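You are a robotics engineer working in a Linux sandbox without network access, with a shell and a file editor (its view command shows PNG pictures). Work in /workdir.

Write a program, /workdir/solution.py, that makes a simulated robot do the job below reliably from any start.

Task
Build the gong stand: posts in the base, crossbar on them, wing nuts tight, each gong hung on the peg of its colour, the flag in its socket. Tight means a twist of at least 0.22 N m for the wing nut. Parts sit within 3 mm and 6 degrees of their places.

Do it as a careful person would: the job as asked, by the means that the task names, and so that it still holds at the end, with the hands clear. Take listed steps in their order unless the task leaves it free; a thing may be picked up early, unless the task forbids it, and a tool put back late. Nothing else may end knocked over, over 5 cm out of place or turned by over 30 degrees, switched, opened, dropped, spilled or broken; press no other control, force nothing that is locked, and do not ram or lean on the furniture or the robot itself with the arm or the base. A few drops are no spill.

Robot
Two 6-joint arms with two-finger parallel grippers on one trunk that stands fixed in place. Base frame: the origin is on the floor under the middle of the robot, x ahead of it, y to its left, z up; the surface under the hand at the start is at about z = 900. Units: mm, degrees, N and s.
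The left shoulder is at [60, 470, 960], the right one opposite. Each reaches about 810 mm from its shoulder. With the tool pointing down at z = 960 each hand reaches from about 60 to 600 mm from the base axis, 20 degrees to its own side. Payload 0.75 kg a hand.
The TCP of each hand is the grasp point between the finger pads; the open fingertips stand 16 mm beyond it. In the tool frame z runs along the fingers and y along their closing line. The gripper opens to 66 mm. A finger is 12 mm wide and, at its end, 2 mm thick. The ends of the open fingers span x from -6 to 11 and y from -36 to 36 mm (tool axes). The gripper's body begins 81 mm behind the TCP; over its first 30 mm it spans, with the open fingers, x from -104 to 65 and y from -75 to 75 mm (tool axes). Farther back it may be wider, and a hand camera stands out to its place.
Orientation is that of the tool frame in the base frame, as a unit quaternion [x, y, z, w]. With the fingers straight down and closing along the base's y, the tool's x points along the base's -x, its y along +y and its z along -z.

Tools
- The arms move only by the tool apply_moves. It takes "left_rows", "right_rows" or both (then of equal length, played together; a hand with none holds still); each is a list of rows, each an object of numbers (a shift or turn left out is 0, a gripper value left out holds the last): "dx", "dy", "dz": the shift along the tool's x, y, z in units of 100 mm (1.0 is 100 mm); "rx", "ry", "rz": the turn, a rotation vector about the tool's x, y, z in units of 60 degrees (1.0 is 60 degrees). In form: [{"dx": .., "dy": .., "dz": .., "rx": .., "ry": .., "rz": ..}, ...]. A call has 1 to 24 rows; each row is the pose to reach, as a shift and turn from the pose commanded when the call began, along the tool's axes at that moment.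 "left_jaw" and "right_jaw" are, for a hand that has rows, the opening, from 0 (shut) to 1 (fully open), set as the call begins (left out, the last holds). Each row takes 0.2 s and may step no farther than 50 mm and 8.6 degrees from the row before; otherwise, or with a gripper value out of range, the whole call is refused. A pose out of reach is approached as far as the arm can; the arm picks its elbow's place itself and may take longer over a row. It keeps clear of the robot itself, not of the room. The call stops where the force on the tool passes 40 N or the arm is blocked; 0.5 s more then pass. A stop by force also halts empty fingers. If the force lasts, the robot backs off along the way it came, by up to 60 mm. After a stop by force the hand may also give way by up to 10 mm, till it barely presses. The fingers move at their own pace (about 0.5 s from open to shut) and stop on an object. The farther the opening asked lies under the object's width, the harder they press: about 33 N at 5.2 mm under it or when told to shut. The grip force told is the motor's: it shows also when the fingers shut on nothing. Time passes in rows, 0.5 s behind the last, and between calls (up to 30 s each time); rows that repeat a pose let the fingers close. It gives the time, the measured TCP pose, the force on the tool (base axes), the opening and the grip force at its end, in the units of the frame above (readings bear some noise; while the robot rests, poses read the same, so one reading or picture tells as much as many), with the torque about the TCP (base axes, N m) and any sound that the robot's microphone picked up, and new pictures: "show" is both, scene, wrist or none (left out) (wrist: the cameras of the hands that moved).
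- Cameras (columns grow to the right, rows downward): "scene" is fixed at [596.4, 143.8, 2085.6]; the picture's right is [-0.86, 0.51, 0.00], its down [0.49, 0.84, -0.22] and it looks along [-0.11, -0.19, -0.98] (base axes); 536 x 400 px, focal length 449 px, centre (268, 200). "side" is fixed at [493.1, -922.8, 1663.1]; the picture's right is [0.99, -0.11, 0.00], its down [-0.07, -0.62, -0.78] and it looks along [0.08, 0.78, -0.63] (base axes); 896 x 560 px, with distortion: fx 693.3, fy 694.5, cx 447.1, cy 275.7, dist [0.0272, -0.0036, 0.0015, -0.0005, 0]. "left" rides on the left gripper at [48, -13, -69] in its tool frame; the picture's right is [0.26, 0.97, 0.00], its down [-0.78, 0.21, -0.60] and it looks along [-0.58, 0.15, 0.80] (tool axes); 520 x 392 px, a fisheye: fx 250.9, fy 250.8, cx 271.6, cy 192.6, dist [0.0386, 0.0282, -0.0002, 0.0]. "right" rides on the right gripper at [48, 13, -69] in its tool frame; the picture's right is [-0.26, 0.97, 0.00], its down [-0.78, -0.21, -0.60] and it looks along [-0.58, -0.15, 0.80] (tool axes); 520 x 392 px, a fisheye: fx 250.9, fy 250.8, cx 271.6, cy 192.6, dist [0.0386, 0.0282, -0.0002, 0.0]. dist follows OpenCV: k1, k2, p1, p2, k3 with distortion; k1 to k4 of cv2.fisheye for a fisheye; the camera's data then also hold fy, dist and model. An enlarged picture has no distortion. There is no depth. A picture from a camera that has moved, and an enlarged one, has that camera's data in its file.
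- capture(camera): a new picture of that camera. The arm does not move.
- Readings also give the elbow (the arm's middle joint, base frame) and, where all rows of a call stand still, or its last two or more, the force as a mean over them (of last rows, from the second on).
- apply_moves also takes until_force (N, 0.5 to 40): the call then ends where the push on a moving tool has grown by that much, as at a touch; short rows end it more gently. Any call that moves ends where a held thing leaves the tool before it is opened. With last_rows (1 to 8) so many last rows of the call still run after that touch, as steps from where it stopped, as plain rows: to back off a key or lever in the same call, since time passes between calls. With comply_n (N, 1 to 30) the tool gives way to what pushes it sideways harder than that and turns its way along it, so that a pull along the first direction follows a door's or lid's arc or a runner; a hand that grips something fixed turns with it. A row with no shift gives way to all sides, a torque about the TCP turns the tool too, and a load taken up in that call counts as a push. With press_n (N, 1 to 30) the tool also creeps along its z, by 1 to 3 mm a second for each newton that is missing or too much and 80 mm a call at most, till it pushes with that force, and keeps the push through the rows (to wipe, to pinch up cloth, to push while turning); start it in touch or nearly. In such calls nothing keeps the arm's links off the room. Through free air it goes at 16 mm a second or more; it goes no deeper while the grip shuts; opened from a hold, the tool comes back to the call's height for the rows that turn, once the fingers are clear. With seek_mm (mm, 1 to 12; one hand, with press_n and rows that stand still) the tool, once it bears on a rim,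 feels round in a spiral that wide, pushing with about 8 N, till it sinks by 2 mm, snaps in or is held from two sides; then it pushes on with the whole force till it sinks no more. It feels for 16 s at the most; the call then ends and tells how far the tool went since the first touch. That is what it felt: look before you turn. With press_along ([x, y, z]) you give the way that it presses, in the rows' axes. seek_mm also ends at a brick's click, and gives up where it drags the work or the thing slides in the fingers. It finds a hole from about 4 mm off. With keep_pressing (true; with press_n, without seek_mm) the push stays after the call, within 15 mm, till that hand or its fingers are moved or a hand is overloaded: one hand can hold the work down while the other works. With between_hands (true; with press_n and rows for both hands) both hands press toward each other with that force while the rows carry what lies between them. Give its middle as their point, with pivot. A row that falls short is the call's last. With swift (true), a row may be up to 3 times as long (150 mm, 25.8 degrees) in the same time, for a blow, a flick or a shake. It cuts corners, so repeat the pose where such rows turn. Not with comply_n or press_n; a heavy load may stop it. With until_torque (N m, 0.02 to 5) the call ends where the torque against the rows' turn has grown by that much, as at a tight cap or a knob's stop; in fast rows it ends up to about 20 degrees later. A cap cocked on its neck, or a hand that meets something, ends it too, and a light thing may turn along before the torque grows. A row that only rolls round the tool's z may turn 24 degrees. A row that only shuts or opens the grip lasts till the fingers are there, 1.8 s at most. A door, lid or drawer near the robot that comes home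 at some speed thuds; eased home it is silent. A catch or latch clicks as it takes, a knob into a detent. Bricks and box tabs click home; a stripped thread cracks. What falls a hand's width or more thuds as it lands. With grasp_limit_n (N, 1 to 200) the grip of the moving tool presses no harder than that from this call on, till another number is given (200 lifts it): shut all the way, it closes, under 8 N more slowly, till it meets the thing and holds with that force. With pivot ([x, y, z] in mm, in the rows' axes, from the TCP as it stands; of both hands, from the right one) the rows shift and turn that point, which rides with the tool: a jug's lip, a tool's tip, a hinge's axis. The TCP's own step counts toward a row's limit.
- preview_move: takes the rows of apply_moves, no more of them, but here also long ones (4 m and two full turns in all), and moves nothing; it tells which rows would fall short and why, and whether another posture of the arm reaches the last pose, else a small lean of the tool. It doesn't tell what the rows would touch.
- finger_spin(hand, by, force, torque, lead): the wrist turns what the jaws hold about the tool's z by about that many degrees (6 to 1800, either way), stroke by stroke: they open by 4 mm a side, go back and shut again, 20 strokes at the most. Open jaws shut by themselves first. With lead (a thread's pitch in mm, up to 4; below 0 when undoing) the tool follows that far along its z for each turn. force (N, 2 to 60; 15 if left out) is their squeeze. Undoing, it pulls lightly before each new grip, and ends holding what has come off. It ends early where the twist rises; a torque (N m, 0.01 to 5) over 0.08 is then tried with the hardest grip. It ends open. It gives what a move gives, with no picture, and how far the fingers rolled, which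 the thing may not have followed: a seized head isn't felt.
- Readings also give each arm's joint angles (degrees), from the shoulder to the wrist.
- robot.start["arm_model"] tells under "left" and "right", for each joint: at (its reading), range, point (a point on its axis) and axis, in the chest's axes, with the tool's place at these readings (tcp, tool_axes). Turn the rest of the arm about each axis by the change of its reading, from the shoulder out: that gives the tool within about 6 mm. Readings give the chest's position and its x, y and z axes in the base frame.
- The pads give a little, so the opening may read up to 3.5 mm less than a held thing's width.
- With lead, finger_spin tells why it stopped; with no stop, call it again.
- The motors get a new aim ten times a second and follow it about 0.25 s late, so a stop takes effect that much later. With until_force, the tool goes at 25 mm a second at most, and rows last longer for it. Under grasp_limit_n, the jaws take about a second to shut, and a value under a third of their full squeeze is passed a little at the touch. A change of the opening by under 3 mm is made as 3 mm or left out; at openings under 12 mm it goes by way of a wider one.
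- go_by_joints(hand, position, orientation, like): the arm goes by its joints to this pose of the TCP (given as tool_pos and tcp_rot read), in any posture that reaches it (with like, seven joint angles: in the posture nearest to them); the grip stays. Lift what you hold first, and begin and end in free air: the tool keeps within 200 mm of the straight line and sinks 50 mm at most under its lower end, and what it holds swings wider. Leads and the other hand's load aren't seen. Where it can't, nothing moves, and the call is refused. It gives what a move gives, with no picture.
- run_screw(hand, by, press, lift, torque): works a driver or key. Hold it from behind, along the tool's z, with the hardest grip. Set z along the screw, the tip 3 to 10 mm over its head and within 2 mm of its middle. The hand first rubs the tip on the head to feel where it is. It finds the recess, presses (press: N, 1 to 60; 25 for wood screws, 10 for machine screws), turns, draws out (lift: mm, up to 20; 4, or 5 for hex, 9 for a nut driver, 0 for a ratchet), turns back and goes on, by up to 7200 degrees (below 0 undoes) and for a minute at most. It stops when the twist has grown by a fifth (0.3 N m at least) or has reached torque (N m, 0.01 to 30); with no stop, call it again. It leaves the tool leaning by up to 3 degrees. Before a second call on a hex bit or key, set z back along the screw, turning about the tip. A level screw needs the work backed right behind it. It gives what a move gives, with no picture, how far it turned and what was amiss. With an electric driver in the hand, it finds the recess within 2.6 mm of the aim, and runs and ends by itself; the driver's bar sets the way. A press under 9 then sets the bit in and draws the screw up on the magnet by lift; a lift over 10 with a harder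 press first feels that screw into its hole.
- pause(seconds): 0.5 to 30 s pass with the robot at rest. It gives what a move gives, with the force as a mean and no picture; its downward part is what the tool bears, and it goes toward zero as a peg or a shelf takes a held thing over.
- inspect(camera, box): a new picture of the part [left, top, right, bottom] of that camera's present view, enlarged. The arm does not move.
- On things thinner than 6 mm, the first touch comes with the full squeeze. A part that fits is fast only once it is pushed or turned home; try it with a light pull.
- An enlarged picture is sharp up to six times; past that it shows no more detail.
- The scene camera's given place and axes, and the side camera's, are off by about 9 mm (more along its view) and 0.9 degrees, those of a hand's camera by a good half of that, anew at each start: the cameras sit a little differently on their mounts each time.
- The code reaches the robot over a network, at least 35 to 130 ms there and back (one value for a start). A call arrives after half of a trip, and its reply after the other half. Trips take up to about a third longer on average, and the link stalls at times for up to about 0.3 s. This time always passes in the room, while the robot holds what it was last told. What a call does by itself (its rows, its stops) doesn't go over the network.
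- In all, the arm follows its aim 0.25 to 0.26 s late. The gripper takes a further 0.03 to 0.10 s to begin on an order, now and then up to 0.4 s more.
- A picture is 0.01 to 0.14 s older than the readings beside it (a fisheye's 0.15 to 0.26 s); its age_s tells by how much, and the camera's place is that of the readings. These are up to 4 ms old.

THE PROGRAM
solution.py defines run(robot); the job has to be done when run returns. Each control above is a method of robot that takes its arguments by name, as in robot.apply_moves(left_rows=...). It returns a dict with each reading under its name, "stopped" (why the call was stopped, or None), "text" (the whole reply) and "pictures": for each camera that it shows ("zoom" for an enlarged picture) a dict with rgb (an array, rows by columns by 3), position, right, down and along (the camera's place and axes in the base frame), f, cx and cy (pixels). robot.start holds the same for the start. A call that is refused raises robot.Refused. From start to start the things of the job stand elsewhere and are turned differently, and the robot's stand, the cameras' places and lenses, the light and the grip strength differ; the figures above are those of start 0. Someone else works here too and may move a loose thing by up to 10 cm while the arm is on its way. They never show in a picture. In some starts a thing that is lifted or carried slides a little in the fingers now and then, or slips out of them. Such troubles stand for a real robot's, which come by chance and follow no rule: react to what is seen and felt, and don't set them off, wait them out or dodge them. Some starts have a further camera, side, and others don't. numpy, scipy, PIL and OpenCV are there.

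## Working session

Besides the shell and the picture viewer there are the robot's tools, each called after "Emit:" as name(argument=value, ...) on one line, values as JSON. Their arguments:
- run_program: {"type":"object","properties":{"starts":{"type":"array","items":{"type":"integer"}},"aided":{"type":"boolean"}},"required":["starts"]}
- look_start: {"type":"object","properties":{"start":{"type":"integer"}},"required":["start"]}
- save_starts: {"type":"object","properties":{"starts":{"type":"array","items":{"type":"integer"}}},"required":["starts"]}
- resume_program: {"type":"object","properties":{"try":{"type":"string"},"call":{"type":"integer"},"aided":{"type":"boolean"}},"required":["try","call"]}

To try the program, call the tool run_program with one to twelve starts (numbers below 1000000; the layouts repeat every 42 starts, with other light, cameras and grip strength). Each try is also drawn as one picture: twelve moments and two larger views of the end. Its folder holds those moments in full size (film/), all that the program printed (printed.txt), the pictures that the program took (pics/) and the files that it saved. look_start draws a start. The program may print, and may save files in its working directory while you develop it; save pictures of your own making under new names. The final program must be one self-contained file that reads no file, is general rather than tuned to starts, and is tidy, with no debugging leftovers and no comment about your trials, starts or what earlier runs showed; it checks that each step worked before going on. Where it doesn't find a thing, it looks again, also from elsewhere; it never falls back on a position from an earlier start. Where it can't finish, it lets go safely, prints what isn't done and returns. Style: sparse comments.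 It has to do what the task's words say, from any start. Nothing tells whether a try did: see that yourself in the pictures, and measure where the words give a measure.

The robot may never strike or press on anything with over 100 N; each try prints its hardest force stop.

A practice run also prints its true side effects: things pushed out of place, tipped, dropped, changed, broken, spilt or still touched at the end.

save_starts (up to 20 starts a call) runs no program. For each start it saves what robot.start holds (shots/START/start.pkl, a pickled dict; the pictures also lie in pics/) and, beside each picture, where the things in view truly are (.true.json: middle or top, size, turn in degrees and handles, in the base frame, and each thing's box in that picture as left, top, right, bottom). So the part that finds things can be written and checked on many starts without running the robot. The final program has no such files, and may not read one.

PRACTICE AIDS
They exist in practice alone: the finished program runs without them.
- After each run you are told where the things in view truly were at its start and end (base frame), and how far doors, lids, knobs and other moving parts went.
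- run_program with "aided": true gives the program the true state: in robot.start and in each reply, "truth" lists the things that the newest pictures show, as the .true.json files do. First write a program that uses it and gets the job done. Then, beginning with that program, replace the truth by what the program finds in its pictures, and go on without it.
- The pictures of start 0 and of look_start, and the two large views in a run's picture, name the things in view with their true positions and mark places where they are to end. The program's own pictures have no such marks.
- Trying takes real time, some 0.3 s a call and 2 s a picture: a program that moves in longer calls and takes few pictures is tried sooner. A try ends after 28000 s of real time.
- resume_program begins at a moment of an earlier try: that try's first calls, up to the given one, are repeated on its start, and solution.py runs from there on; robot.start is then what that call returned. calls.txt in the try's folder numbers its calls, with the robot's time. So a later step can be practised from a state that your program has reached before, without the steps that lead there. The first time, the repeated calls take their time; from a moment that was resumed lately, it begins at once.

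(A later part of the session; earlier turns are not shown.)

Emit:
run_program(starts=[51,86,87,88,89,90,91,93])

```text
start 51: the program ran to its end; ended at 1656 s after 985 calls; force stops 0; side effects: none; picture: runs/039_start51/film.png
truly, at the start (base frame, mm): gong stand base middle [510.0, -7.0, 917.0], turned -90.0 degrees; square post middle [519.0, -201.0, 974.0], turned -90.0 degrees; square post middle [519.0, -251.0, 974.0], turned -90.0 degrees; white gong middle [401.0, 327.0, 942.0], turned -106.0 degrees; yellow gong middle [458.0, 250.0, 940.0], turned -106.0 degrees; orange gong middle [490.0, 362.0, 938.0], turned -106.0 degrees; red gong middle [417.0, 383.0, 936.0], turned -106.0 degrees; green gong middle [474.0, 306.0, 935.0], turned -106.0 degrees; blue gong middle [385.0, 272.0, 933.0], turned -106.0 degrees; crossbar middle [402.0, 37.0, 914.0], turned -97.0 degrees; wind flag middle [518.0, -318.0, 942.0], turned -90.0 degrees; wing nut middle [584.0, -315.0, 908.0], turned -88.0 degrees; wing nut middle [445.0, -264.0, 908.0], turned 84.0 degrees; slotted gong holder middle [437.0, 317.0, 908.0], turned -106.0 degrees; rifle scope middle [675.0, 142.0, 929.0], turned -88.0 degrees
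truly, at the end (base frame, mm): gong stand base middle [510.0, -8.0, 917.0], turned -90.0 degrees; square post middle [510.0, 128.0, 977.0], turned -3.0 degrees; square post middle [510.0, -143.0, 977.0], turned 178.0 degrees; white gong middle [485.0, 94.0, 1003.0], turned -90.0 degrees; yellow gong middle [485.0, 47.0, 1005.0], turned -90.0 degrees; orange gong middle [485.0, 4.0, 1007.0], turned -90.0 degrees; red gong middle [485.0, -36.0, 1009.0], turned 90.0 degrees; green gong middle [485.0, -74.0, 1011.0], turned -89.0 degrees; blue gong middle [485.0, -111.0, 1012.0], turned -91.0 degrees; crossbar middle [497.0, -8.0, 1034.0], turned -90.0 degrees; wind flag middle [509.0, -23.0, 1071.0], turned -91.0 degrees; wing nut middle [509.0, -143.0, 1045.0], turned 164.0 degrees; wing nut middle [510.0, 128.0, 1045.0], turned 99.0 degrees; slotted gong holder middle [435.0, 317.0, 908.0], turned -106.0 degrees; hex key middle [625.0, 580.0, 902.0], turned -70.0 degrees; empty rifle magazine middle [625.0, 685.0, 927.0], turned -78.0 degrees
truly, parts that move: top store unit drawer slides from 0 (shut) to 475 (open) mm: 0 at the start, 0 to 0 on the way, 0 at the end; kitchen scale tare button slides from 0 (shut) to 2 (open) mm: -0 at the start, -0 to -0 on the way, -0 at the end
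The gong stand is built.
troubles [] sim 1655.6
calls 985 real 1705

start 86: the program ran to its end; ended at 1880 s after 1081 calls; force stops 0; side effects: none; picture: runs/039_start86/film.png
truly, at the start (base frame, mm): gong stand base middle [553.0, 12.0, 917.0], turned -89.0 degrees; square post middle [487.0, -220.0, 974.0], turned -85.0 degrees; square post middle [491.0, -270.0, 974.0], turned -85.0 degrees; white gong middle [482.0, 308.0, 942.0], turned -102.0 degrees; yellow gong middle [544.0, 235.0, 940.0], turned -102.0 degrees; orange gong middle [569.0, 348.0, 938.0], turned -102.0 degrees; red gong middle [494.0, 364.0, 936.0], turned -102.0 degrees; green gong middle [556.0, 291.0, 935.0], turned -102.0 degrees; blue gong middle [470.0, 251.0, 933.0], turned -102.0 degrees; crossbar middle [457.0, 7.0, 914.0], turned 96.0 degrees; wind flag middle [497.0, -337.0, 942.0], turned -85.0 degrees; wing nut middle [529.0, -397.0, 908.0], turned 9.0 degrees; wing nut middle [384.0, -268.0, 908.0], turned 135.0 degrees; post holder middle [491.0, -270.0, 912.0], turned -85.0 degrees; empty rifle magazine middle [675.0, 685.0, 927.0], turned -78.0 degrees
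truly, at the end (base frame, mm): gong stand base middle [498.0, 7.0, 917.0], turned -93.0 degrees; square post middle [505.0, 142.0, 977.0], turned -5.0 degrees; square post middle [491.0, -128.0, 977.0], turned -96.0 degrees; white gong middle [479.0, 111.0, 1003.0], turned -93.0 degrees; yellow gong middle [476.0, 64.0, 1005.0], turned -93.0 degrees; orange gong middle [473.0, 21.0, 1007.0], turned -92.0 degrees; red gong middle [471.0, -19.0, 1009.0], turned -93.0 degrees; green gong middle [470.0, -57.0, 1011.0], turned 87.0 degrees; blue gong middle [468.0, -94.0, 1012.0], turned 87.0 degrees; crossbar middle [485.0, 9.0, 1034.0], turned -93.0 degrees; wind flag middle [512.0, 7.0, 1072.0], turned -3.0 degrees; wing nut middle [490.0, -128.0, 1045.0], turned 141.0 degrees; wing nut middle [505.0, 142.0, 1045.0], turned 64.0 degrees; slotted gong holder middle [518.0, 300.0, 908.0], turned -102.0 degrees; post holder middle [490.0, -270.0, 912.0], turned -85.0 degrees; hex key middle [675.0, 580.0, 902.0], turned -70.0 degrees
truly, parts that move: top store unit drawer slides from 0 (shut) to 475 (open) mm: 0 at the start, 0 to 0 on the way, 0 at the end
The gong stand is built.
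troubles [] sim 1880.2
calls 1081 real 1923

start 87: the program ran to its end; ended at 1688 s after 1016 calls; force stops 0; side effects: none; picture: runs/039_start87/film.png
truly, at the start (base frame, mm): gong stand base middle [517.0, -34.0, 917.0], turned -91.0 degrees; square post middle [523.0, -243.0, 974.0], turned -92.0 degrees; square post middle [522.0, -293.0, 974.0], turned -92.0 degrees; white gong middle [433.0, 279.0, 942.0], turned -108.0 degrees; yellow gong middle [488.0, 200.0, 940.0], turned -108.0 degrees; orange gong middle [523.0, 311.0, 938.0], turned -108.0 degrees; red gong middle [451.0, 334.0, 936.0], turned -108.0 degrees; green gong middle [505.0, 256.0, 935.0], turned -108.0 degrees; blue gong middle [415.0, 224.0, 933.0], turned -108.0 degrees; crossbar middle [405.0, -113.0, 914.0], turned -78.0 degrees; wind flag middle [519.0, -360.0, 942.0], turned -92.0 degrees; wing nut middle [488.0, -415.0, 908.0], turned 19.0 degrees; wing nut middle [442.0, -326.0, 908.0], turned 9.0 degrees; slotted gong holder middle [469.0, 267.0, 908.0], turned -108.0 degrees; rifle scope middle [675.0, 92.0, 929.0], turned -88.0 degrees
truly, at the end (base frame, mm): gong stand base middle [495.0, -32.0, 917.0], turned -83.0 degrees; square post middle [479.0, 102.0, 977.0], turned 4.0 degrees; square post middle [510.0, -167.0, 977.0], turned -175.0 degrees; white gong middle [458.0, 66.0, 1003.0], turned -83.0 degrees; yellow gong middle [464.0, 20.0, 1005.0], turned -83.0 degrees; orange gong middle [468.0, -23.0, 1007.0], turned -83.0 degrees; red gong middle [473.0, -63.0, 1009.0], turned -84.0 degrees; green gong middle [478.0, -100.0, 1011.0], turned 96.0 degrees; blue gong middle [482.0, -137.0, 1012.0], turned 97.0 degrees; crossbar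 middle [482.0, -34.0, 1034.0], turned -83.0 degrees; wind flag middle [496.0, -47.0, 1071.0], turned -83.0 degrees; wing nut middle [510.0, -167.0, 1045.0], turned 66.0 degrees; wing nut middle [479.0, 102.0, 1045.0], turned 93.0 degrees; empty rifle magazine middle [625.0, 635.0, 927.0], turned -78.0 degrees; hex key middle [625.0, 530.0, 902.0], turned -70.0 degrees; slotted gong holder middle [466.0, 269.0, 908.0], turned -108.0 degrees
truly, parts that move: kitchen scale tare button slides from 0 (shut) to 2 (open) mm: -0 at the start, -0 to -0 on the way, -0 at the end; top store unit drawer slides from 0 (shut) to 475 (open) mm: 0 at the start, 0 to 0 on the way, 0 at the end
The gong stand is built.
troubles [] sim 1687.8
calls 1016 real 1704

start 88: the program ran to its end; ended at 1709 s after 1013 calls; force stops 0; side effects: none; picture: runs/039_start88/film.png
truly, at the start (base frame, mm): gong stand base middle [553.0, 44.0, 917.0], turned -81.0 degrees; square post middle [520.0, -178.0, 974.0], turned -67.0 degrees; square post middle [540.0, -224.0, 974.0], turned -67.0 degrees; white gong middle [451.0, 367.0, 942.0], turned -74.0 degrees; yellow gong middle [540.0, 332.0, 940.0], turned -74.0 degrees; orange gong middle [508.0, 444.0, 938.0], turned -74.0 degrees; red gong middle [435.0, 423.0, 936.0], turned -74.0 degrees; green gong middle [524.0, 388.0, 935.0], turned -74.0 degrees; blue gong middle [467.0, 311.0, 933.0], turned -74.0 degrees; crossbar middle [452.0, 60.0, 914.0], turned -90.0 degrees; wind flag middle [566.0, -285.0, 942.0], turned -67.0 degrees; wing nut middle [415.0, -258.0, 908.0], turned -129.0 degrees; wing nut middle [434.0, -126.0, 908.0], turned 23.0 degrees; slotted gong holder middle [488.0, 378.0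, 908.0], turned -74.0 degrees; rifle scope middle [725.0, 192.0, 929.0], turned -88.0 degrees
truly, at the end (base frame, mm): gong stand base middle [504.0, 22.0, 917.0], turned -99.0 degrees; square post middle [526.0, 155.0, 977.0], turned 78.0 degrees; square post middle [482.0, -111.0, 977.0], turned 168.0 degrees; white gong middle [495.0, 127.0, 1003.0], turned -99.0 degrees; yellow gong middle [488.0, 80.0, 1005.0], turned -99.0 degrees; orange gong middle [482.0, 38.0, 1007.0], turned -99.0 degrees; red gong middle [475.0, -2.0, 1009.0], turned -99.0 degrees; green gong middle [470.0, -40.0, 1011.0], turned -99.0 degrees; blue gong middle [464.0, -76.0, 1012.0], turned -99.0 degrees; crossbar middle [491.0, 24.0, 1034.0], turned -99.0 degrees; wind flag middle [521.0, 20.0, 1070.0], turned -9.0 degrees; wing nut middle [482.0, -111.0, 1045.0], turned 123.0 degrees; wing nut middle [526.0, 155.0, 1045.0], turned 79.0 degrees; slotted gong holder middle [486.0, 377.0, 908.0], turned -74.0 degrees; hex key middle [675.0, 630.0, 902.0], turned -70.0 degrees
The gong stand is built.
troubles [('Lost the wing nut is not where it was though', 1)] sim 1708.7
calls 1013 real 1702

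start 89: the program ran to its end; ended at 1821 s after 1055 calls; force stops 0; side effects: none; picture: runs/039_start89/film.png
truly, at the start (base frame, mm): gong stand base middle [508.0, -78.0, 917.0], turned 91.0 degrees; square post middle [529.0, -340.0, 974.0], turned -85.0 degrees; square post middle [533.0, -390.0, 974.0], turned -85.0 degrees; white gong middle [423.0, 219.0, 942.0], turned -112.0 degrees; yellow gong middle [471.0, 136.0, 940.0], turned -112.0 degrees; orange gong middle [515.0, 243.0, 938.0], turned -112.0 degrees; red gong middle [445.0, 272.0, 936.0], turned -112.0 degrees; green gong middle [493.0, 190.0, 935.0], turned -112.0 degrees; blue gong middle [401.0, 165.0, 933.0], turned -112.0 degrees; crossbar middle [391.0, -175.0, 914.0], turned -86.0 degrees; wind flag middle [539.0, -456.0, 942.0], turned -85.0 degrees; wing nut middle [491.0, -270.0, 908.0], turned 161.0 degrees; wing nut middle [435.0, -434.0, 908.0], turned -112.0 degrees; empty rifle magazine middle [625.0, 585.0, 927.0], turned -78.0 degrees; wax tin lid middle [625.0, -220.0, 919.0], turned -90.0 degrees; post holder middle [533.0, -390.0, 912.0], turned -85.0 degrees
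truly, at the end (base frame, mm): gong stand base middle [467.0, -76.0, 917.0], turned 106.0 degrees; square post middle [429.0, 53.0, 977.0], turned 14.0 degrees; square post middle [504.0, -206.0, 977.0], turned 103.0 degrees; white gong middle [414.0, 14.0, 1003.0], turned -73.0 degrees; yellow gong middle [427.0, -31.0, 1005.0], turned 106.0 degrees; orange gong middle [439.0, -72.0, 1007.0], turned -74.0 degrees; red gong middle [450.0, -111.0, 1009.0], turned 106.0 degrees; green gong middle [460.0, -147.0, 1011.0], turned 106.0 degrees; blue gong middle [471.0, -182.0, 1012.0], turned 106.0 degrees; crossbar middle [453.0, -80.0, 1034.0], turned -74.0 degrees; wind flag middle [470.0, -91.0, 1071.0], turned -74.0 degrees; wing nut middle [429.0, 53.0, 1045.0], turned 88.0 degrees; wing nut middle [504.0, -206.0, 1045.0], turned 163.0 degrees; post holder middle [534.0, -390.0, 912.0], turned -85.0 degrees; empty rifle magazine middle [625.0, 585.0, 927.0], turned -78.0 degrees; hex key middle [625.0, 480.0, 902.0], turned -70.0 degrees
The gong stand is built.
troubles [('Slipped the wing nut slipped from the right ', 1)] sim 1821.2
calls 1055 real 1863

start 90: the program ran to its end; ended at 1703 s after 1034 calls; force stops 0; side effects: none; picture: runs/039_start90/film.png
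truly, at the start (base frame, mm): gong stand base middle [565.0, 10.0, 917.0], turned -90.0 degrees; square post middle [561.0, -251.0, 974.0], turned -108.0 degrees; square post middle [546.0, -298.0, 974.0], turned -108.0 degrees; white gong middle [479.0, 326.0, 942.0], turned -115.0 degrees; yellow gong middle [524.0, 241.0, 940.0], turned -115.0 degrees; orange gong middle [573.0, 346.0, 938.0], turned -115.0 degrees; red gong middle [504.0, 378.0, 936.0], turned -115.0 degrees; green gong middle [548.0, 294.0, 935.0], turned -115.0 degrees; blue gong middle [455.0, 273.0, 933.0], turned -115.0 degrees; crossbar middle [453.0, 11.0, 914.0], turned 86.0 degrees; wind flag middle [526.0, -362.0, 942.0], turned -108.0 degrees; wing nut middle [450.0, -384.0, 908.0], turned -131.0 degrees; wing nut middle [464.0, -316.0, 908.0], turned -39.0 degrees; post holder middle [546.0, -298.0, 912.0], turned -108.0 degrees; empty rifle magazine middle [675.0, 685.0, 927.0], turned -78.0 degrees; wax tin lid middle [675.0, -120.0, 919.0], turned -90.0 degrees
truly, at the end (base frame, mm): gong stand base middle [500.0, 6.0, 917.0], turned -94.0 degrees; square post middle [509.0, 141.0, 977.0], turned 83.0 degrees; square post middle [490.0, -129.0, 977.0], turned -96.0 degrees; white gong middle [482.0, 109.0, 1003.0], turned -94.0 degrees; yellow gong middle [478.0, 63.0, 1005.0], turned -93.0 degrees; orange gong middle [475.0, 20.0, 1007.0], turned -94.0 degrees; red gong middle [473.0, -20.0, 1009.0], turned -94.0 degrees; green gong middle [470.0, -58.0, 1011.0], turned 86.0 degrees; blue gong middle [467.0, -95.0, 1012.0], turned 86.0 degrees; crossbar middle [486.0, 7.0, 1034.0], turned -94.0 degrees; wind flag middle [499.0, -11.0, 1071.0], turned -90.0 degrees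; wing nut middle [490.0, -129.0, 1045.0], turned 145.0 degrees; wing nut middle [509.0, 141.0, 1045.0], turned 70.0 degrees; slotted gong holder middle [512.0, 311.0, 908.0], turned -115.0 degrees; post holder middle [546.0, -299.0, 912.0], turned -107.0 degrees; hex key middle [675.0, 580.0, 902.0], turned -70.0 degrees
truly, parts that move: top store unit drawer slides from 0 (shut) to 475 (open) mm: 0 at the start, 0 to 0 on the way, 0 at the end
The gong stand is built.
troubles [] sim 1703.0
calls 1034 real 1741

start 91: the program ran to its end; ended at 1982 s after 1178 calls; force stops 0; side effects: none; picture: runs/039_start91/film.png
truly, at the start (base frame, mm): gong stand base middle [541.0, 8.0, 917.0], turned -93.0 degrees; square post middle [530.0, -251.0, 974.0], turned -65.0 degrees; square post middle [552.0, -296.0, 974.0], turned -65.0 degrees; white gong middle [495.0, 313.0, 942.0], turned -95.0 degrees; yellow gong middle [566.0, 248.0, 940.0], turned -95.0 degrees; orange gong middle [576.0, 364.0, 938.0], turned -95.0 degrees; red gong middle [501.0, 370.0, 936.0], turned -95.0 degrees; green gong middle [571.0, 306.0, 935.0], turned -95.0 degrees; blue gong middle [490.0, 255.0, 933.0], turned -95.0 degrees; crossbar middle [452.0, 10.0, 914.0], turned -90.0 degrees; wind flag middle [580.0, -356.0, 942.0], turned -65.0 degrees; wing nut middle [416.0, -195.0, 908.0], turned -168.0 degrees; wing nut middle [392.0, -102.0, 908.0], turned 74.0 degrees; slotted gong holder middle [533.0, 309.0, 908.0], turned -95.0 degrees; post holder middle [552.0, -296.0, 912.0], turned -65.0 degrees; wax tin lid middle [675.0, -120.0, 919.0], turned -90.0 degrees
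truly, at the end (base frame, mm): gong stand base middle [505.0, 4.0, 917.0], turned -94.0 degrees; square post middle [513.0, 139.0, 977.0], turned 174.0 degrees; square post middle [496.0, -131.0, 977.0], turned -6.0 degrees; white gong middle [486.0, 107.0, 1003.0], turned -93.0 degrees; yellow gong middle [484.0, 61.0, 1005.0], turned -93.0 degrees; orange gong middle [481.0, 17.0, 1007.0], turned -94.0 degrees; red gong middle [478.0, -22.0, 1009.0], turned -93.0 degrees; green gong middle [476.0, -60.0, 1011.0], turned -94.0 degrees; blue gong middle [474.0, -97.0, 1012.0], turned 86.0 degrees; crossbar middle [491.0, 5.0, 1034.0], turned -93.0 degrees; wind flag middle [504.0, -11.0, 1071.0], turned -92.0 degrees; wing nut middle [496.0, -131.0, 1045.0], turned 157.0 degrees; wing nut middle [513.0, 139.0, 1045.0], turned 38.0 degrees; slotted gong holder middle [533.0, 310.0, 908.0], turned -95.0 degrees; post holder middle [552.0, -296.0, 912.0], turned -65.0 degrees; hex key middle [675.0, 580.0, 902.0], turned -70.0 degrees
truly, parts that move: kitchen scale tare button slides from 0 (shut) to 2 (open) mm: -0 at the start, -0 to -0 on the way, -0 at the end; top store unit drawer slides from 0 (shut) to 475 (open) mm: 0 at the start, 0 to 0 on the way, 0 at the end
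The gong stand is built.
troubles [('Slipped the crossbar slipped from the right ', 1), ('Lost the crossbar is not where it was though', 1), ('Lost the wing nut is not where it was though', 1)] sim 1982.2
calls 1178 real 2013

start 93: the program ran to its end; ended at 2147 s after 1429 calls; force stops 0; side effects: none; picture: runs/039_start93/film.png
truly, at the start (base frame, mm): gong stand base middle [510.0, -7.0, 917.0], turned -90.0 degrees; square post middle [519.0, -201.0, 974.0], turned -90.0 degrees; square post middle [519.0, -251.0, 974.0], turned -90.0 degrees; white gong middle [401.0, 327.0, 942.0], turned -106.0 degrees; yellow gong middle [458.0, 250.0, 940.0], turned -106.0 degrees; orange gong middle [490.0, 362.0, 938.0], turned -106.0 degrees; red gong middle [417.0, 383.0, 936.0], turned -106.0 degrees; green gong middle [474.0, 306.0, 935.0], turned -106.0 degrees; blue gong middle [385.0, 272.0, 933.0], turned -106.0 degrees; crossbar middle [402.0, 37.0, 914.0], turned -97.0 degrees; wind flag middle [518.0, -318.0, 942.0], turned -90.0 degrees; wing nut middle [584.0, -315.0, 908.0], turned -88.0 degrees; wing nut middle [445.0, -264.0, 908.0], turned 84.0 degrees; slotted gong holder middle [437.0, 317.0, 908.0], turned -106.0 degrees; rifle scope middle [675.0, 142.0, 929.0], turned -88.0 degrees
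truly, at the end (base frame, mm): gong stand base middle [500.0, -5.0, 917.0], turned -87.0 degrees; square post middle [492.0, 130.0, 977.0], turned 1.0 degrees; square post middle [506.0, -140.0, 977.0], turned -179.0 degrees; white gong middle [469.0, 96.0, 1003.0], turned -87.0 degrees; yellow gong middle [471.0, 49.0, 1005.0], turned 93.0 degrees; orange gong middle [473.0, 6.0, 1007.0], turned -86.0 degrees; red gong middle [476.0, -34.0, 1009.0], turned -87.0 degrees; green gong middle [478.0, -72.0, 1011.0], turned 93.0 degrees; blue gong middle [481.0, -109.0, 1012.0], turned 92.0 degrees; crossbar middle [485.0, -5.0, 1034.0], turned -87.0 degrees; wind flag middle [499.0, -20.0, 1071.0], turned -87.0 degrees; wing nut middle [506.0, -140.0, 1045.0], turned 154.0 degrees; wing nut middle [491.0, 130.0, 1045.0], turned 108.0 degrees; slotted gong holder middle [436.0, 317.0, 908.0], turned -106.0 degrees; hex key middle [625.0, 580.0, 902.0], turned -70.0 degrees; empty rifle magazine middle [625.0, 685.0, 927.0], turned -78.0 degrees
truly, parts that move: top store unit drawer slides from 0 (shut) to 475 (open) mm: 0 at the start, 0 to 0 on the way, 0 at the end; kitchen scale tare button slides from 0 (shut) to 2 (open) mm: -0 at the start, -0 to -0 on the way, -0 at the end
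The gong stand is built.
troubles [("Trouble the yellow gong doesn't go in enter<", 2), ('Lost the yellow gong is not where it was tho', 1)] sim 2146.9
calls 1429 real 2360
```

```bash
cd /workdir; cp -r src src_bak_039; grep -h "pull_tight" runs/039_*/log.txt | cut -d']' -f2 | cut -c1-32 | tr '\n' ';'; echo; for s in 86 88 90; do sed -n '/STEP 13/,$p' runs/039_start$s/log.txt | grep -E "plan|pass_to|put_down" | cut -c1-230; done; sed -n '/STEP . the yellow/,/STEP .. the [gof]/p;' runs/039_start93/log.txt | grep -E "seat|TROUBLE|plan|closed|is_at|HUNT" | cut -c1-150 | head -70
```

```text
 pull_tight 6 0.38 16.2 [ 0.4   ; pull_tight 6 0.5 17.2 [-4.7   3; pull_tight 15 0.4 17.5 [-1.3   ; pull_tight 6 0.38 18.4 [-0.6   ; pull_tight 9 0.55 16.7 [ 0.2  -; pull_tight 9 0.38 16.7 [ 4.2   ; pull_tight 3 0.54 16.7 [-1.2  -; pull_tight 9 0.42 16.8 [-1.2   ; pull_tight 12 0.3 15.9 [-2.5  -; pull_tight 3 0.41 15.9 [-4.8  -; pull_tight 9 0.39 18.0 [ 0.4   ; pull_tight 3 0.5 16.8 [ 3.7   7; pull_tight 12 0.44 16.6 [-2.1  ; pull_tight 3 0.41 16.2 [-3.8  -; pull_tight 9 0.42 16.8 [1.7  0.; pull_tight 36 0.41 17.2 [ 2.   ; pull_tight 3 0.49 18.6 [ 0.4  -; pull_tight 9 0.38 17.5 [-1.5   ; pull_tight 3 0.43 18.6 [-1.   -; pull_tight 15 0.41 16.6 [-5.3  ; pull_tight 6 0.38 16.6 [ 0.8   ; pull_tight 3 0.38 16.6 [-2.6  -; pull_tight 6 0.61 17.0 [-2.8  -;
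[1028 1778/1828] plan 2.2s flag ('right', 4.0, array([ 0.6,  0.4, -0.7]), array([-9., -5., 37.])) ('right', 64.7, array([ 0.6,  0.4, -0.7]), array([-9., -5., 37.]))
[1044 1806/1849] plan 1.9s flag ('right', 0.0, array([ 0.6,  0.4, -0.7]), array([-8., -5., 38.])) ('right', 64.1, array([ 0.6,  0.4, -0.7]), array([-8., -5., 38.]))
[960 1596/1603] plan 2.2s flag ('right', 3.9, array([ 0.5,  0.5, -0.7]), array([-8., -8., 37.])) ('right', 66.1, array([ 0.5,  0.5, -0.7]), array([-8., -8., 37.]))
[972 1624/1625] plan 2.6s flag ('right', 0.0, array([ 0.5,  0.5, -0.7]), array([-7., -8., 35.])) ('right', 66.1, array([ 0.5,  0.5, -0.7]), array([-7., -8., 35.]))
[975 1586/1635] plan 2.2s flag ('right', 13.1, array([-0.2,  0.8, -0.5]), array([ 2., -7., 41.])) ('right', 10.7, array([-0.2,  0.8, -0.5]), array([ 2., -7., 41.]))
[987 1612/1655] plan 2.3s flag ('right', 0.0, array([-0.2,  0.8, -0.5]), array([ 2., -7., 41.])) ('right', 10.5, array([-0.2,  0.8, -0.5]), array([ 2., -7., 41.]))
```

```bash
cd /workdir; wc -l src/*.py; cat dev/build.py
```

```text
   131 src/s00_geom.py
   110 src/s10_shape.py
   102 src/s15_parts.py
   211 src/s20_view.py
    95 src/s25_space.py
    71 src/s30_chain.py
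   123 src/s35_world.py
   302 src/s40_arm.py
   136 src/s45_kinds.py
   210 src/s50_scene.py
   258 src/s55_survey.py
   108 src/s57_hunt.py
   449 src/s60_handle.py
   198 src/s70_join.py
   147 src/s75_nuts.py
   279 src/s80_job.py
  2930 total
import sys,glob
# usage: build.py [extra files...]  -> solution.py
src=[open(f).read().strip('\n') for f in sorted(glob.glob('/workdir/src/s*.py'))+sys.argv[1:]]
open('/workdir/solution.py','w').write('\n\n\n'.join(src)+'\n')
```

```bash
cd /workdir; grep -n -E "seat|TROUBLE|Lost|doesn" runs/039_start93/log.txt | cut -c1-220 | head -50
```

```text
117:[88 211/220] seat watch  [ 2.4  0.4 51. ] [-2.7 -2.1 -0.5] doubt 2.2
120:[92 215/224] seat hover (32, 1.5) [ 0.4 -1.  34.3] [-3.8 -3.3 -1.1] doubt 1.0
123:[102 224/232] seat hover (28.5,) [ 0.9 -0.3 26.1] [ 1.6  1.6 -1.4] doubt 1.0
126:[105 225/235] seat touched  [ 2.6  0.3 25.8] [2.5 2.2 5.1] doubt 1.2
127:[106 227/236] seat hover (32, 1.5) [ 0.3  0.  31. ] [ 0.8  0.3 -1.4] doubt 1.3
128:[109 237/243] seat watch  [-0.1  0.9 36.5] [ 1.4  0.9 -1.2] doubt 1.3
131:[119 246/251] seat hover (28.5,) [ 0.  -0.9 25.3] [0.5 0.  0. ] doubt 0.6
135:[123 250/256] seat touched  [-0.9 -0.6 15.1] [-1.2 -0.4 -0.6] doubt 0.8
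140:[127 253/261] seat touched  [-0.2  0.  -0.6] [4.2 3.2 3.8] doubt 0.3
145:[132 258/266] seat release  [-0.2 -0.1  0.4] [ 4.1  3.6 -0.4] doubt 0.3
155:[147 299/301] seat watch  [ 0.6  2.1 48.4] [-0.1 -1.7 -1.1] doubt 1.8
160:[151 302/305] seat hover (32, 1.5) [-0.2  0.  31.7] [-1.8 -1.9 -1.5] doubt 0.5
165:[162 312/314] seat hover (28.5,) [ 0.6  0.7 28.4] [ 1.1  0.8 -1. ] doubt 0.5
170:[165 313/318] seat touched  [ 0.2 -0.1 18.4] [ 1.2 -0.3  0.4] doubt 0.5
175:[169 316/322] seat touched  [ 0.3 -0.4 -0.7] [ 0.8  0.1 -0.6] doubt 0.4
180:[174 321/328] seat release  [ 0.  -0.1 -0.5] [1.8 1.9 0.2] doubt 0.5
197:[212 407/398] seat watch  [-0.4 -1.9 54.8 -0.1 -1.9 59.2] [ 0.9  0.2 -3.5] doubt 2.3
207:[221 413/407] seat hover (32, 1.5) [ 0.3 -0.3 31.2  0.6 -0.3 31.5] [ 0.1  0.8 -2.6] doubt 0.5
220:[230 418/417] seat hover (28.5,) [ 0.7  0.  28.2  0.3  0.  29.2] [-1.1 -1.3 -2.6] doubt 0.4
229:[237 420/423] seat touched  [ 1.2  0.  18.7  0.5  0.  16.9] [ 0.4 -0.4 -2. ] doubt 0.5
240:[245 424/433] seat touched  [0.1 0.  0.3 0.1 0.  0.4] [1.2 0.4 0.2] doubt 0.3
252:[254 430/443] seat release  [-0.3  0.1  0.   0.1  0.1  0.3] [ 1.7  2.5 -1.3] doubt 0.3
262:[270 483/496] seat watch  [-0.1  1.1 25.7] [-1.9 -2.6 -0.6] doubt 1.0
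269:[274 486/502] seat hover (12, 1.5) [ 0.5  0.  13.9] [-0.2  1.7 -1.3] doubt 0.4
276:[278 489/507] seat hover (8.5,) [-0.3  0.4  8.4] [ 1.9  3.8 -0.8] doubt 0.3
283:[281 490/511] seat touched  [-0.1 -0.3  0. ] [-0.1  1.2  0.5] doubt 0.3
284:[283 493/514] seat probe  [ 1.3 -0.2  0. ] [ 0.9  2.3 -1.9] doubt 0.4
291:[287 496/518] seat release  [ 0.3 -0.1  0.1] [ 1.6  2.6 -0.9] doubt 0.3
301:[307 549/569] seat watch  [ 3.4 -2.6 19.1] [-0.8  0.  -0.6] doubt 1.6
308:[311 553/575] seat hover (12, 1.5) [ 0.3 -0.3 10.1] [-0.9  0.3 -0.7] doubt 0.4
315:[315 556/579] seat hover (8.5,) [-0.1  0.4  8.9] [0.1 0.1 0.6] doubt 0.3
321:[318 557/583] seat touched  [-0.2  0.3  0.7] [ 0.5 -0.9  1.6] doubt 0.5
322:[320 560/586] seat probe  [-0.3  0.7  0.9] [-0.5 -0.3  1.1] doubt 0.5
329:[324 563/591] seat release  [-0.2  0.4  0.7] [ 2.1  0.5 -0.6] doubt 0.3
456:[706 1181/1265] seat watch  [-30.5  -2.3  -2.2] [ 0.2 -1.5  0.9] doubt 1.1
461:[709 1183/1268] seat hover (18, 1.5) [-18.5  -1.8  -0. ] [-0.6 -1.9 -0.4] doubt 0.4
466:[713 1186/1272] seat hover (14.5,) [-14.8  -1.    0.2] [-0.5 -1.3  0.1] doubt 0.3
471:[716 1188/1275] seat touched  [ 0.3  0.  -0.4] [-1.3 -1.8  0.1] doubt 0.2
472:[719 1191/1278] seat hover (0, 0.7, array([-0. , -0. , -3.2])) [ 0.9 -0.5 -3. ] [ 0.6 -0.1  1.6] doubt 0.3
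477:[723 1194/1283] seat release  [ 0.5 -0.6 -2.9] [ 0.9  1.5 -0.5] doubt 0.3
487:[746 1237/1315] seat watch  [-29.1   0.6   0.7] [-0.7  1.3 -1.1] doubt 0.9
492:[751 1242/1321] seat hover (18, 1.5) [-16.6  -1.2  -0.3] [ 1.9 -2.5 -0.2] doubt 0.4
497:[756 1245/1325] seat hover (14.5,) [-13.8  -1.   -0.2] [ 0.2 -0.5  0.1] doubt 0.3
502:[759 1247/1329] seat touched  [-1.5  1.7 -1.4] [-3.1  3.3 -1.8] doubt 0.3
503:[764 1252/1336] seat hover (0, 0.7, array([-0. , -0. , -3.2])) [ 0.2  0.5 -3.3] [ 3.5 -3.7  1.1] doubt 0.3
508:[768 1256/1340] seat release  [ 0.1  0.4 -3. ] [ 0.7  0.9 -2.4] doubt 0.3
525:[801 1310/1388] seat watch  [-31.   -1.   -2.4] [1.2 2.3 0.1] doubt 0.9
530:[804 1312/1391] seat hover (18, 1.5) [-18.1  -1.3   0.6] [-0.3 -2.3 -0.1] doubt 0.4
535:[815 1322/1401] seat hover (14.5,) [-14.2  -1.1   0. ] [-1.1 -2.5  0. ] doubt 0.4
540:[818 1323/1404] seat touched  [0.6 0.2 0.2] [-1.3 -1.3  0. ] doubt 0.3
```

```bash
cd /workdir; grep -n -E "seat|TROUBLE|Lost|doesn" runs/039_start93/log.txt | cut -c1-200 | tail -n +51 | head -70
```

```text
541:[821 1327/1407] seat hover (0, 0.7, array([-0. , -0. , -3.2])) [ 0.8 -0.4 -3.4] [1.3 1.5 0.8] doubt 0.3
546:[825 1330/1411] seat release  [ 0.3 -0.3 -3. ] [ 2.1  1.5 -0.1] doubt 0.3
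556:[843 1371/1442] seat watch  [-37.7   1.2   1.3] [-0.9  3.6 -1.6] doubt 0.8
561:[854 1381/1453] seat hover (18, 1.5) [-19.2   2.3  -7.8] [-0.9  1.2 -1. ] doubt 0.4
566:[865 1391/1462] seat hover (14.5,) [-15.6   3.2  -8.3] [-0.5 -0.3 -1.5] doubt 0.4
571:[868 1393/1467] seat touched  [-12.   -1.9 -10.8] [-7.1  4.6 -1.6] doubt 0.2
572:[877 1403/1477] seat hover (14.5,) [-15.5   2.1  -8.2] [ 1.1 -1.1 -1.7] doubt 0.4
577:[881 1407/1487] seat touched  [-11.9  -4.6  -9.2] [-2.2 -3.7  1.3] doubt 0.2
578:[890 1418/1497] seat hover (14.5,) [-16.4   4.2 -10.2] [-0.9  1.9 -0.9] doubt 0.4
583:[894 1422/1507] seat touched  [-11.9  -5.6 -10.5] [-2.  -4.   0.8] doubt 0.3
584:[903 1432/1517] seat hover (18, 1.5) [-20.7   3.3 -11.3] [-1.5  2.4 -1.1] doubt 0.4
585:[905 1442/1525] seat watch  [-20.4   2.6  -9.7] [-1.5  1.4 -1.5] doubt 0.4
590:[916 1452/1535] seat hover (14.5,) [-16.2   2.5  -9.5] [ 0.2  0.4 -1.4] doubt 0.3
595:[920 1456/1546] seat touched  [-12.2  -5.4 -11.3] [-1.2 -4.2 -0.2] doubt 0.2
596:[929 1466/1556] seat hover (14.5,) [-17.2   2.1  -9.3] [ 0.5 -1.9 -0.3] doubt 0.4
601:[933 1471/1568] seat touched  [-12.1  -5.6 -11.4] [-0.3 -4.2  0.2] doubt 0.2
602:[942 1480/1577] seat hover (14.5,) [-15.2   1.1  -5.7] [ 1.2 -3.3 -0.2] doubt 0.4
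607:[946 1485/1590] seat touched  [-12.1  -5.6 -10.5] [-2.6 -3.1  0. ] doubt 0.3
608:[955 1495/1601] seat hover (32.37525193208033, 3) [-34.8   1.1  -8.2] [ 0.7 -1.2 -2.7] doubt 0.5
609:[955 1495/1601] TROUBLE Trouble the yellow gong doesn't go in enter<hang_gong<attempt<attempt 
613:[958 1499/1605] seat watch  [-35.    1.5  -7.3] [-0.8 -0.7 -1.7] doubt 0.6
618:[969 1510/1616] seat hover (18, 1.5) [-20.1   1.7  -7. ] [ 0.4 -1.4 -0.6] doubt 0.4
623:[980 1520/1626] seat hover (14.5,) [-15.    0.9  -6. ] [ 1.6 -2.5 -0.4] doubt 0.3
628:[983 1522/1632] seat touched  [-12.1  -2.6 -11. ] [-5.4  4.3 -2.3] doubt 0.2
629:[992 1532/1642] seat hover (14.5,) [-16.1   2.6 -10. ] [ 1.  -1.4 -0.3] doubt 0.4
634:[996 1537/1653] seat touched  [-12.2  -5.4 -12.5] [-2.1 -3.3  0.3] doubt 0.2
635:[1005 1547/1663] seat hover (14.5,) [-16.1   3.2 -10.4] [-0.2  0.7 -0.9] doubt 0.4
640:[1009 1551/1675] seat touched  [-12.3  -5.5 -12.1] [-1.6 -1.6  0.3] doubt 0.3
641:[1018 1561/1685] seat hover (18, 1.5) [-18.8   2.7  -6. ] [ 1.  -1.4 -0.6] doubt 0.4
642:[1020 1571/1694] seat watch  [-19.1   2.6  -5.2] [-0.3 -0.6 -1.4] doubt 0.4
647:[1031 1581/1704] seat hover (14.5,) [-15.1   2.2  -6.7] [ 0.1 -1.9 -0.3] doubt 0.4
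652:[1035 1586/1716] seat touched  [-11.9  -5.6  -9.7] [-0.9 -3.2  0.2] doubt 0.3
653:[1044 1596/1725] seat hover (14.5,) [-16.5   1.5  -7.9] [ 0.5 -1.1 -0.7] doubt 0.4
658:[1048 1600/1737] seat touched  [-12.   -5.6  -9.1] [-1.5 -3.7 -1. ] doubt 0.3
659:[1057 1610/1747] seat hover (14.5,) [-15.6   2.5  -9.8] [-1.6  2.8 -2. ] doubt 0.4
664:[1061 1615/1759] seat touched  [-12.1  -5.5 -11.8] [-2.4 -2.3  0. ] doubt 0.3
665:[1070 1625/1769] seat hover (32.37525193208033, 3) [-33.4   2.2  -8.5] [-0.7  0.8 -0.9] doubt 0.4
666:[1070 1625/1769] TROUBLE Trouble the yellow gong doesn't go in enter<hang_gong<attempt<attempt 
670:[1073 1630/1775] seat watch  [-33.9   1.2  -8.1] [ 1.4 -1.6 -1.5] doubt 0.6
675:[1084 1640/1785] seat hover (18, 1.5) [-19.4   3.   -9.1] [ 0.5  0.5 -1.4] doubt 0.4
680:[1095 1650/1795] seat hover (14.5,) [-18.3   0.8 -10.6] [-1.4  2.9 -2.1] doubt 0.3
685:[1098 1652/1801] seat touched  [-11.8  -1.1 -13.7] [-6.2  5.1 -2.3] doubt 0.2
686:[1107 1663/1811] seat hover (14.5,) [-16.2   3.1 -12.5] [-1.6  2.1 -1.6] doubt 0.4
691:[1111 1667/1823] seat touched  [-12.   -5.4 -12.5] [-1.6 -4.2 -0.7] doubt 0.2
692:[1120 1678/1833] seat hover (14.5,) [-17.    1.4 -11. ] [ 1.1 -0.8 -0.7] doubt 0.4
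697:[1124 1682/1846] seat touched  [-11.9  -5.4 -10.9] [-2.  -3.5  0.5] doubt 0.3
698:[1133 1693/1860] seat hover (18, 1.5) [-20.3   2.2 -13.1] [-1.9  3.2 -1.4] doubt 0.4
699:[1135 1702/1870] seat watch  [-19.8   1.3 -12.2] [-0.8  2.1 -0.8] doubt 0.4
704:[1146 1713/1881] seat hover (14.5,) [-16.3   2.6 -10.6] [-2.1  2.7 -2.1] doubt 0.3
709:[1150 1717/1894] seat touched  [-12.3  -5.4 -11.6] [ 0.  -2.9  1. ] doubt 0.2
710:[1159 1728/1905] seat hover (14.5,) [-16.5   1.1  -9.2] [-0.7  0.4 -0.7] doubt 0.4
715:[1163 1732/1918] seat touched  [-12.5  -5.4 -14.3] [-1.1 -2.9  0.4] doubt 0.2
716:[1172 1743/1929] seat hover (14.5,) [-17.3   2.9 -13. ] [-0.9  2.3 -1.8] doubt 0.4
720:[1176 1747/1939] seat touched  [ -1.3   1.2 -19.9] [ 2.2 -5.2 -3. ] doubt 0.3
721:[1185 1758/1957] seat hover (0, 0.7, array([-0. , -0. , -3.2])) [ -2.3   0.7 -11. ] [ -0.4   1.7 -16.6] doubt 0.4
737:[1191 1761/1967] TROUBLE Lost the yellow gong is not where it was thought to be look<release<hang_gong<attempt<attempt 
784:[1273 1893/2086] seat watch  [-32.   -1.9   1.5] [ 0.6  1.3 -1.6] doubt 1.6
789:[1276 1895/2090] seat hover (18, 1.5) [-18.5  -0.7   1.1] [-1.3 -2.   0.7] doubt 0.3
794:[1279 1897/2093] seat hover (14.5,) [-14.8  -1.    0.2] [-1.4 -3.  -0.6] doubt 0.2
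799:[1282 1898/2097] seat touched  [ 0.  -0.3  0.1] [-0.5 -2.4  0.3] doubt 0.2
800:[1285 1902/2101] seat hover (0, 0.7, array([-0. , -0. , -3.2])) [ 0.2 -0.  -3.2] [-0.6  0.2  0.8] doubt 0.3
805:[1289 1905/2106] seat release  [ 0.4 -0.5 -3.1] [ 1.6  0.8 -1.2] doubt 0.3
815:[1311 1959/2152] seat watch  [-32.2  -0.8  -0.6] [-0.4  2.6 -1. ] doubt 0.8
820:[1316 1963/2157] seat hover (18, 1.5) [-17.8  -1.3   1.1] [-0.5 -1.1 -1.4] doubt 0.3
825:[1327 1973/2168] seat hover (14.5,) [-14.2  -0.6   0.4] [-0.9  2.6 -1.1] doubt 0.4
830:[1330 1974/2172] seat touched  [-1.1 -1.4  0.4] [-1.2  3.8 -1.1] doubt 0.2
831:[1334 1979/2178] seat hover (0, 0.7, array([-0. , -0. , -3.2])) [-0.1 -0.2 -3. ] [-1.   0.  -0.5] doubt 0.3
836:[1338 1982/2184] seat release  [ 0.  -0.5 -3.1] [ 1.6 -3.9  0.3] doubt 0.3
846:[1360 2026/2229] seat watch  [-32.   -1.7  -4. ] [ 0.9 -2.  -1. ] doubt 0.7
851:[1365 2030/2234] seat hover (18, 1.5) [-18.3  -1.3  -1.6] [ 0.8 -1.4 -0.3] doubt 0.4
```

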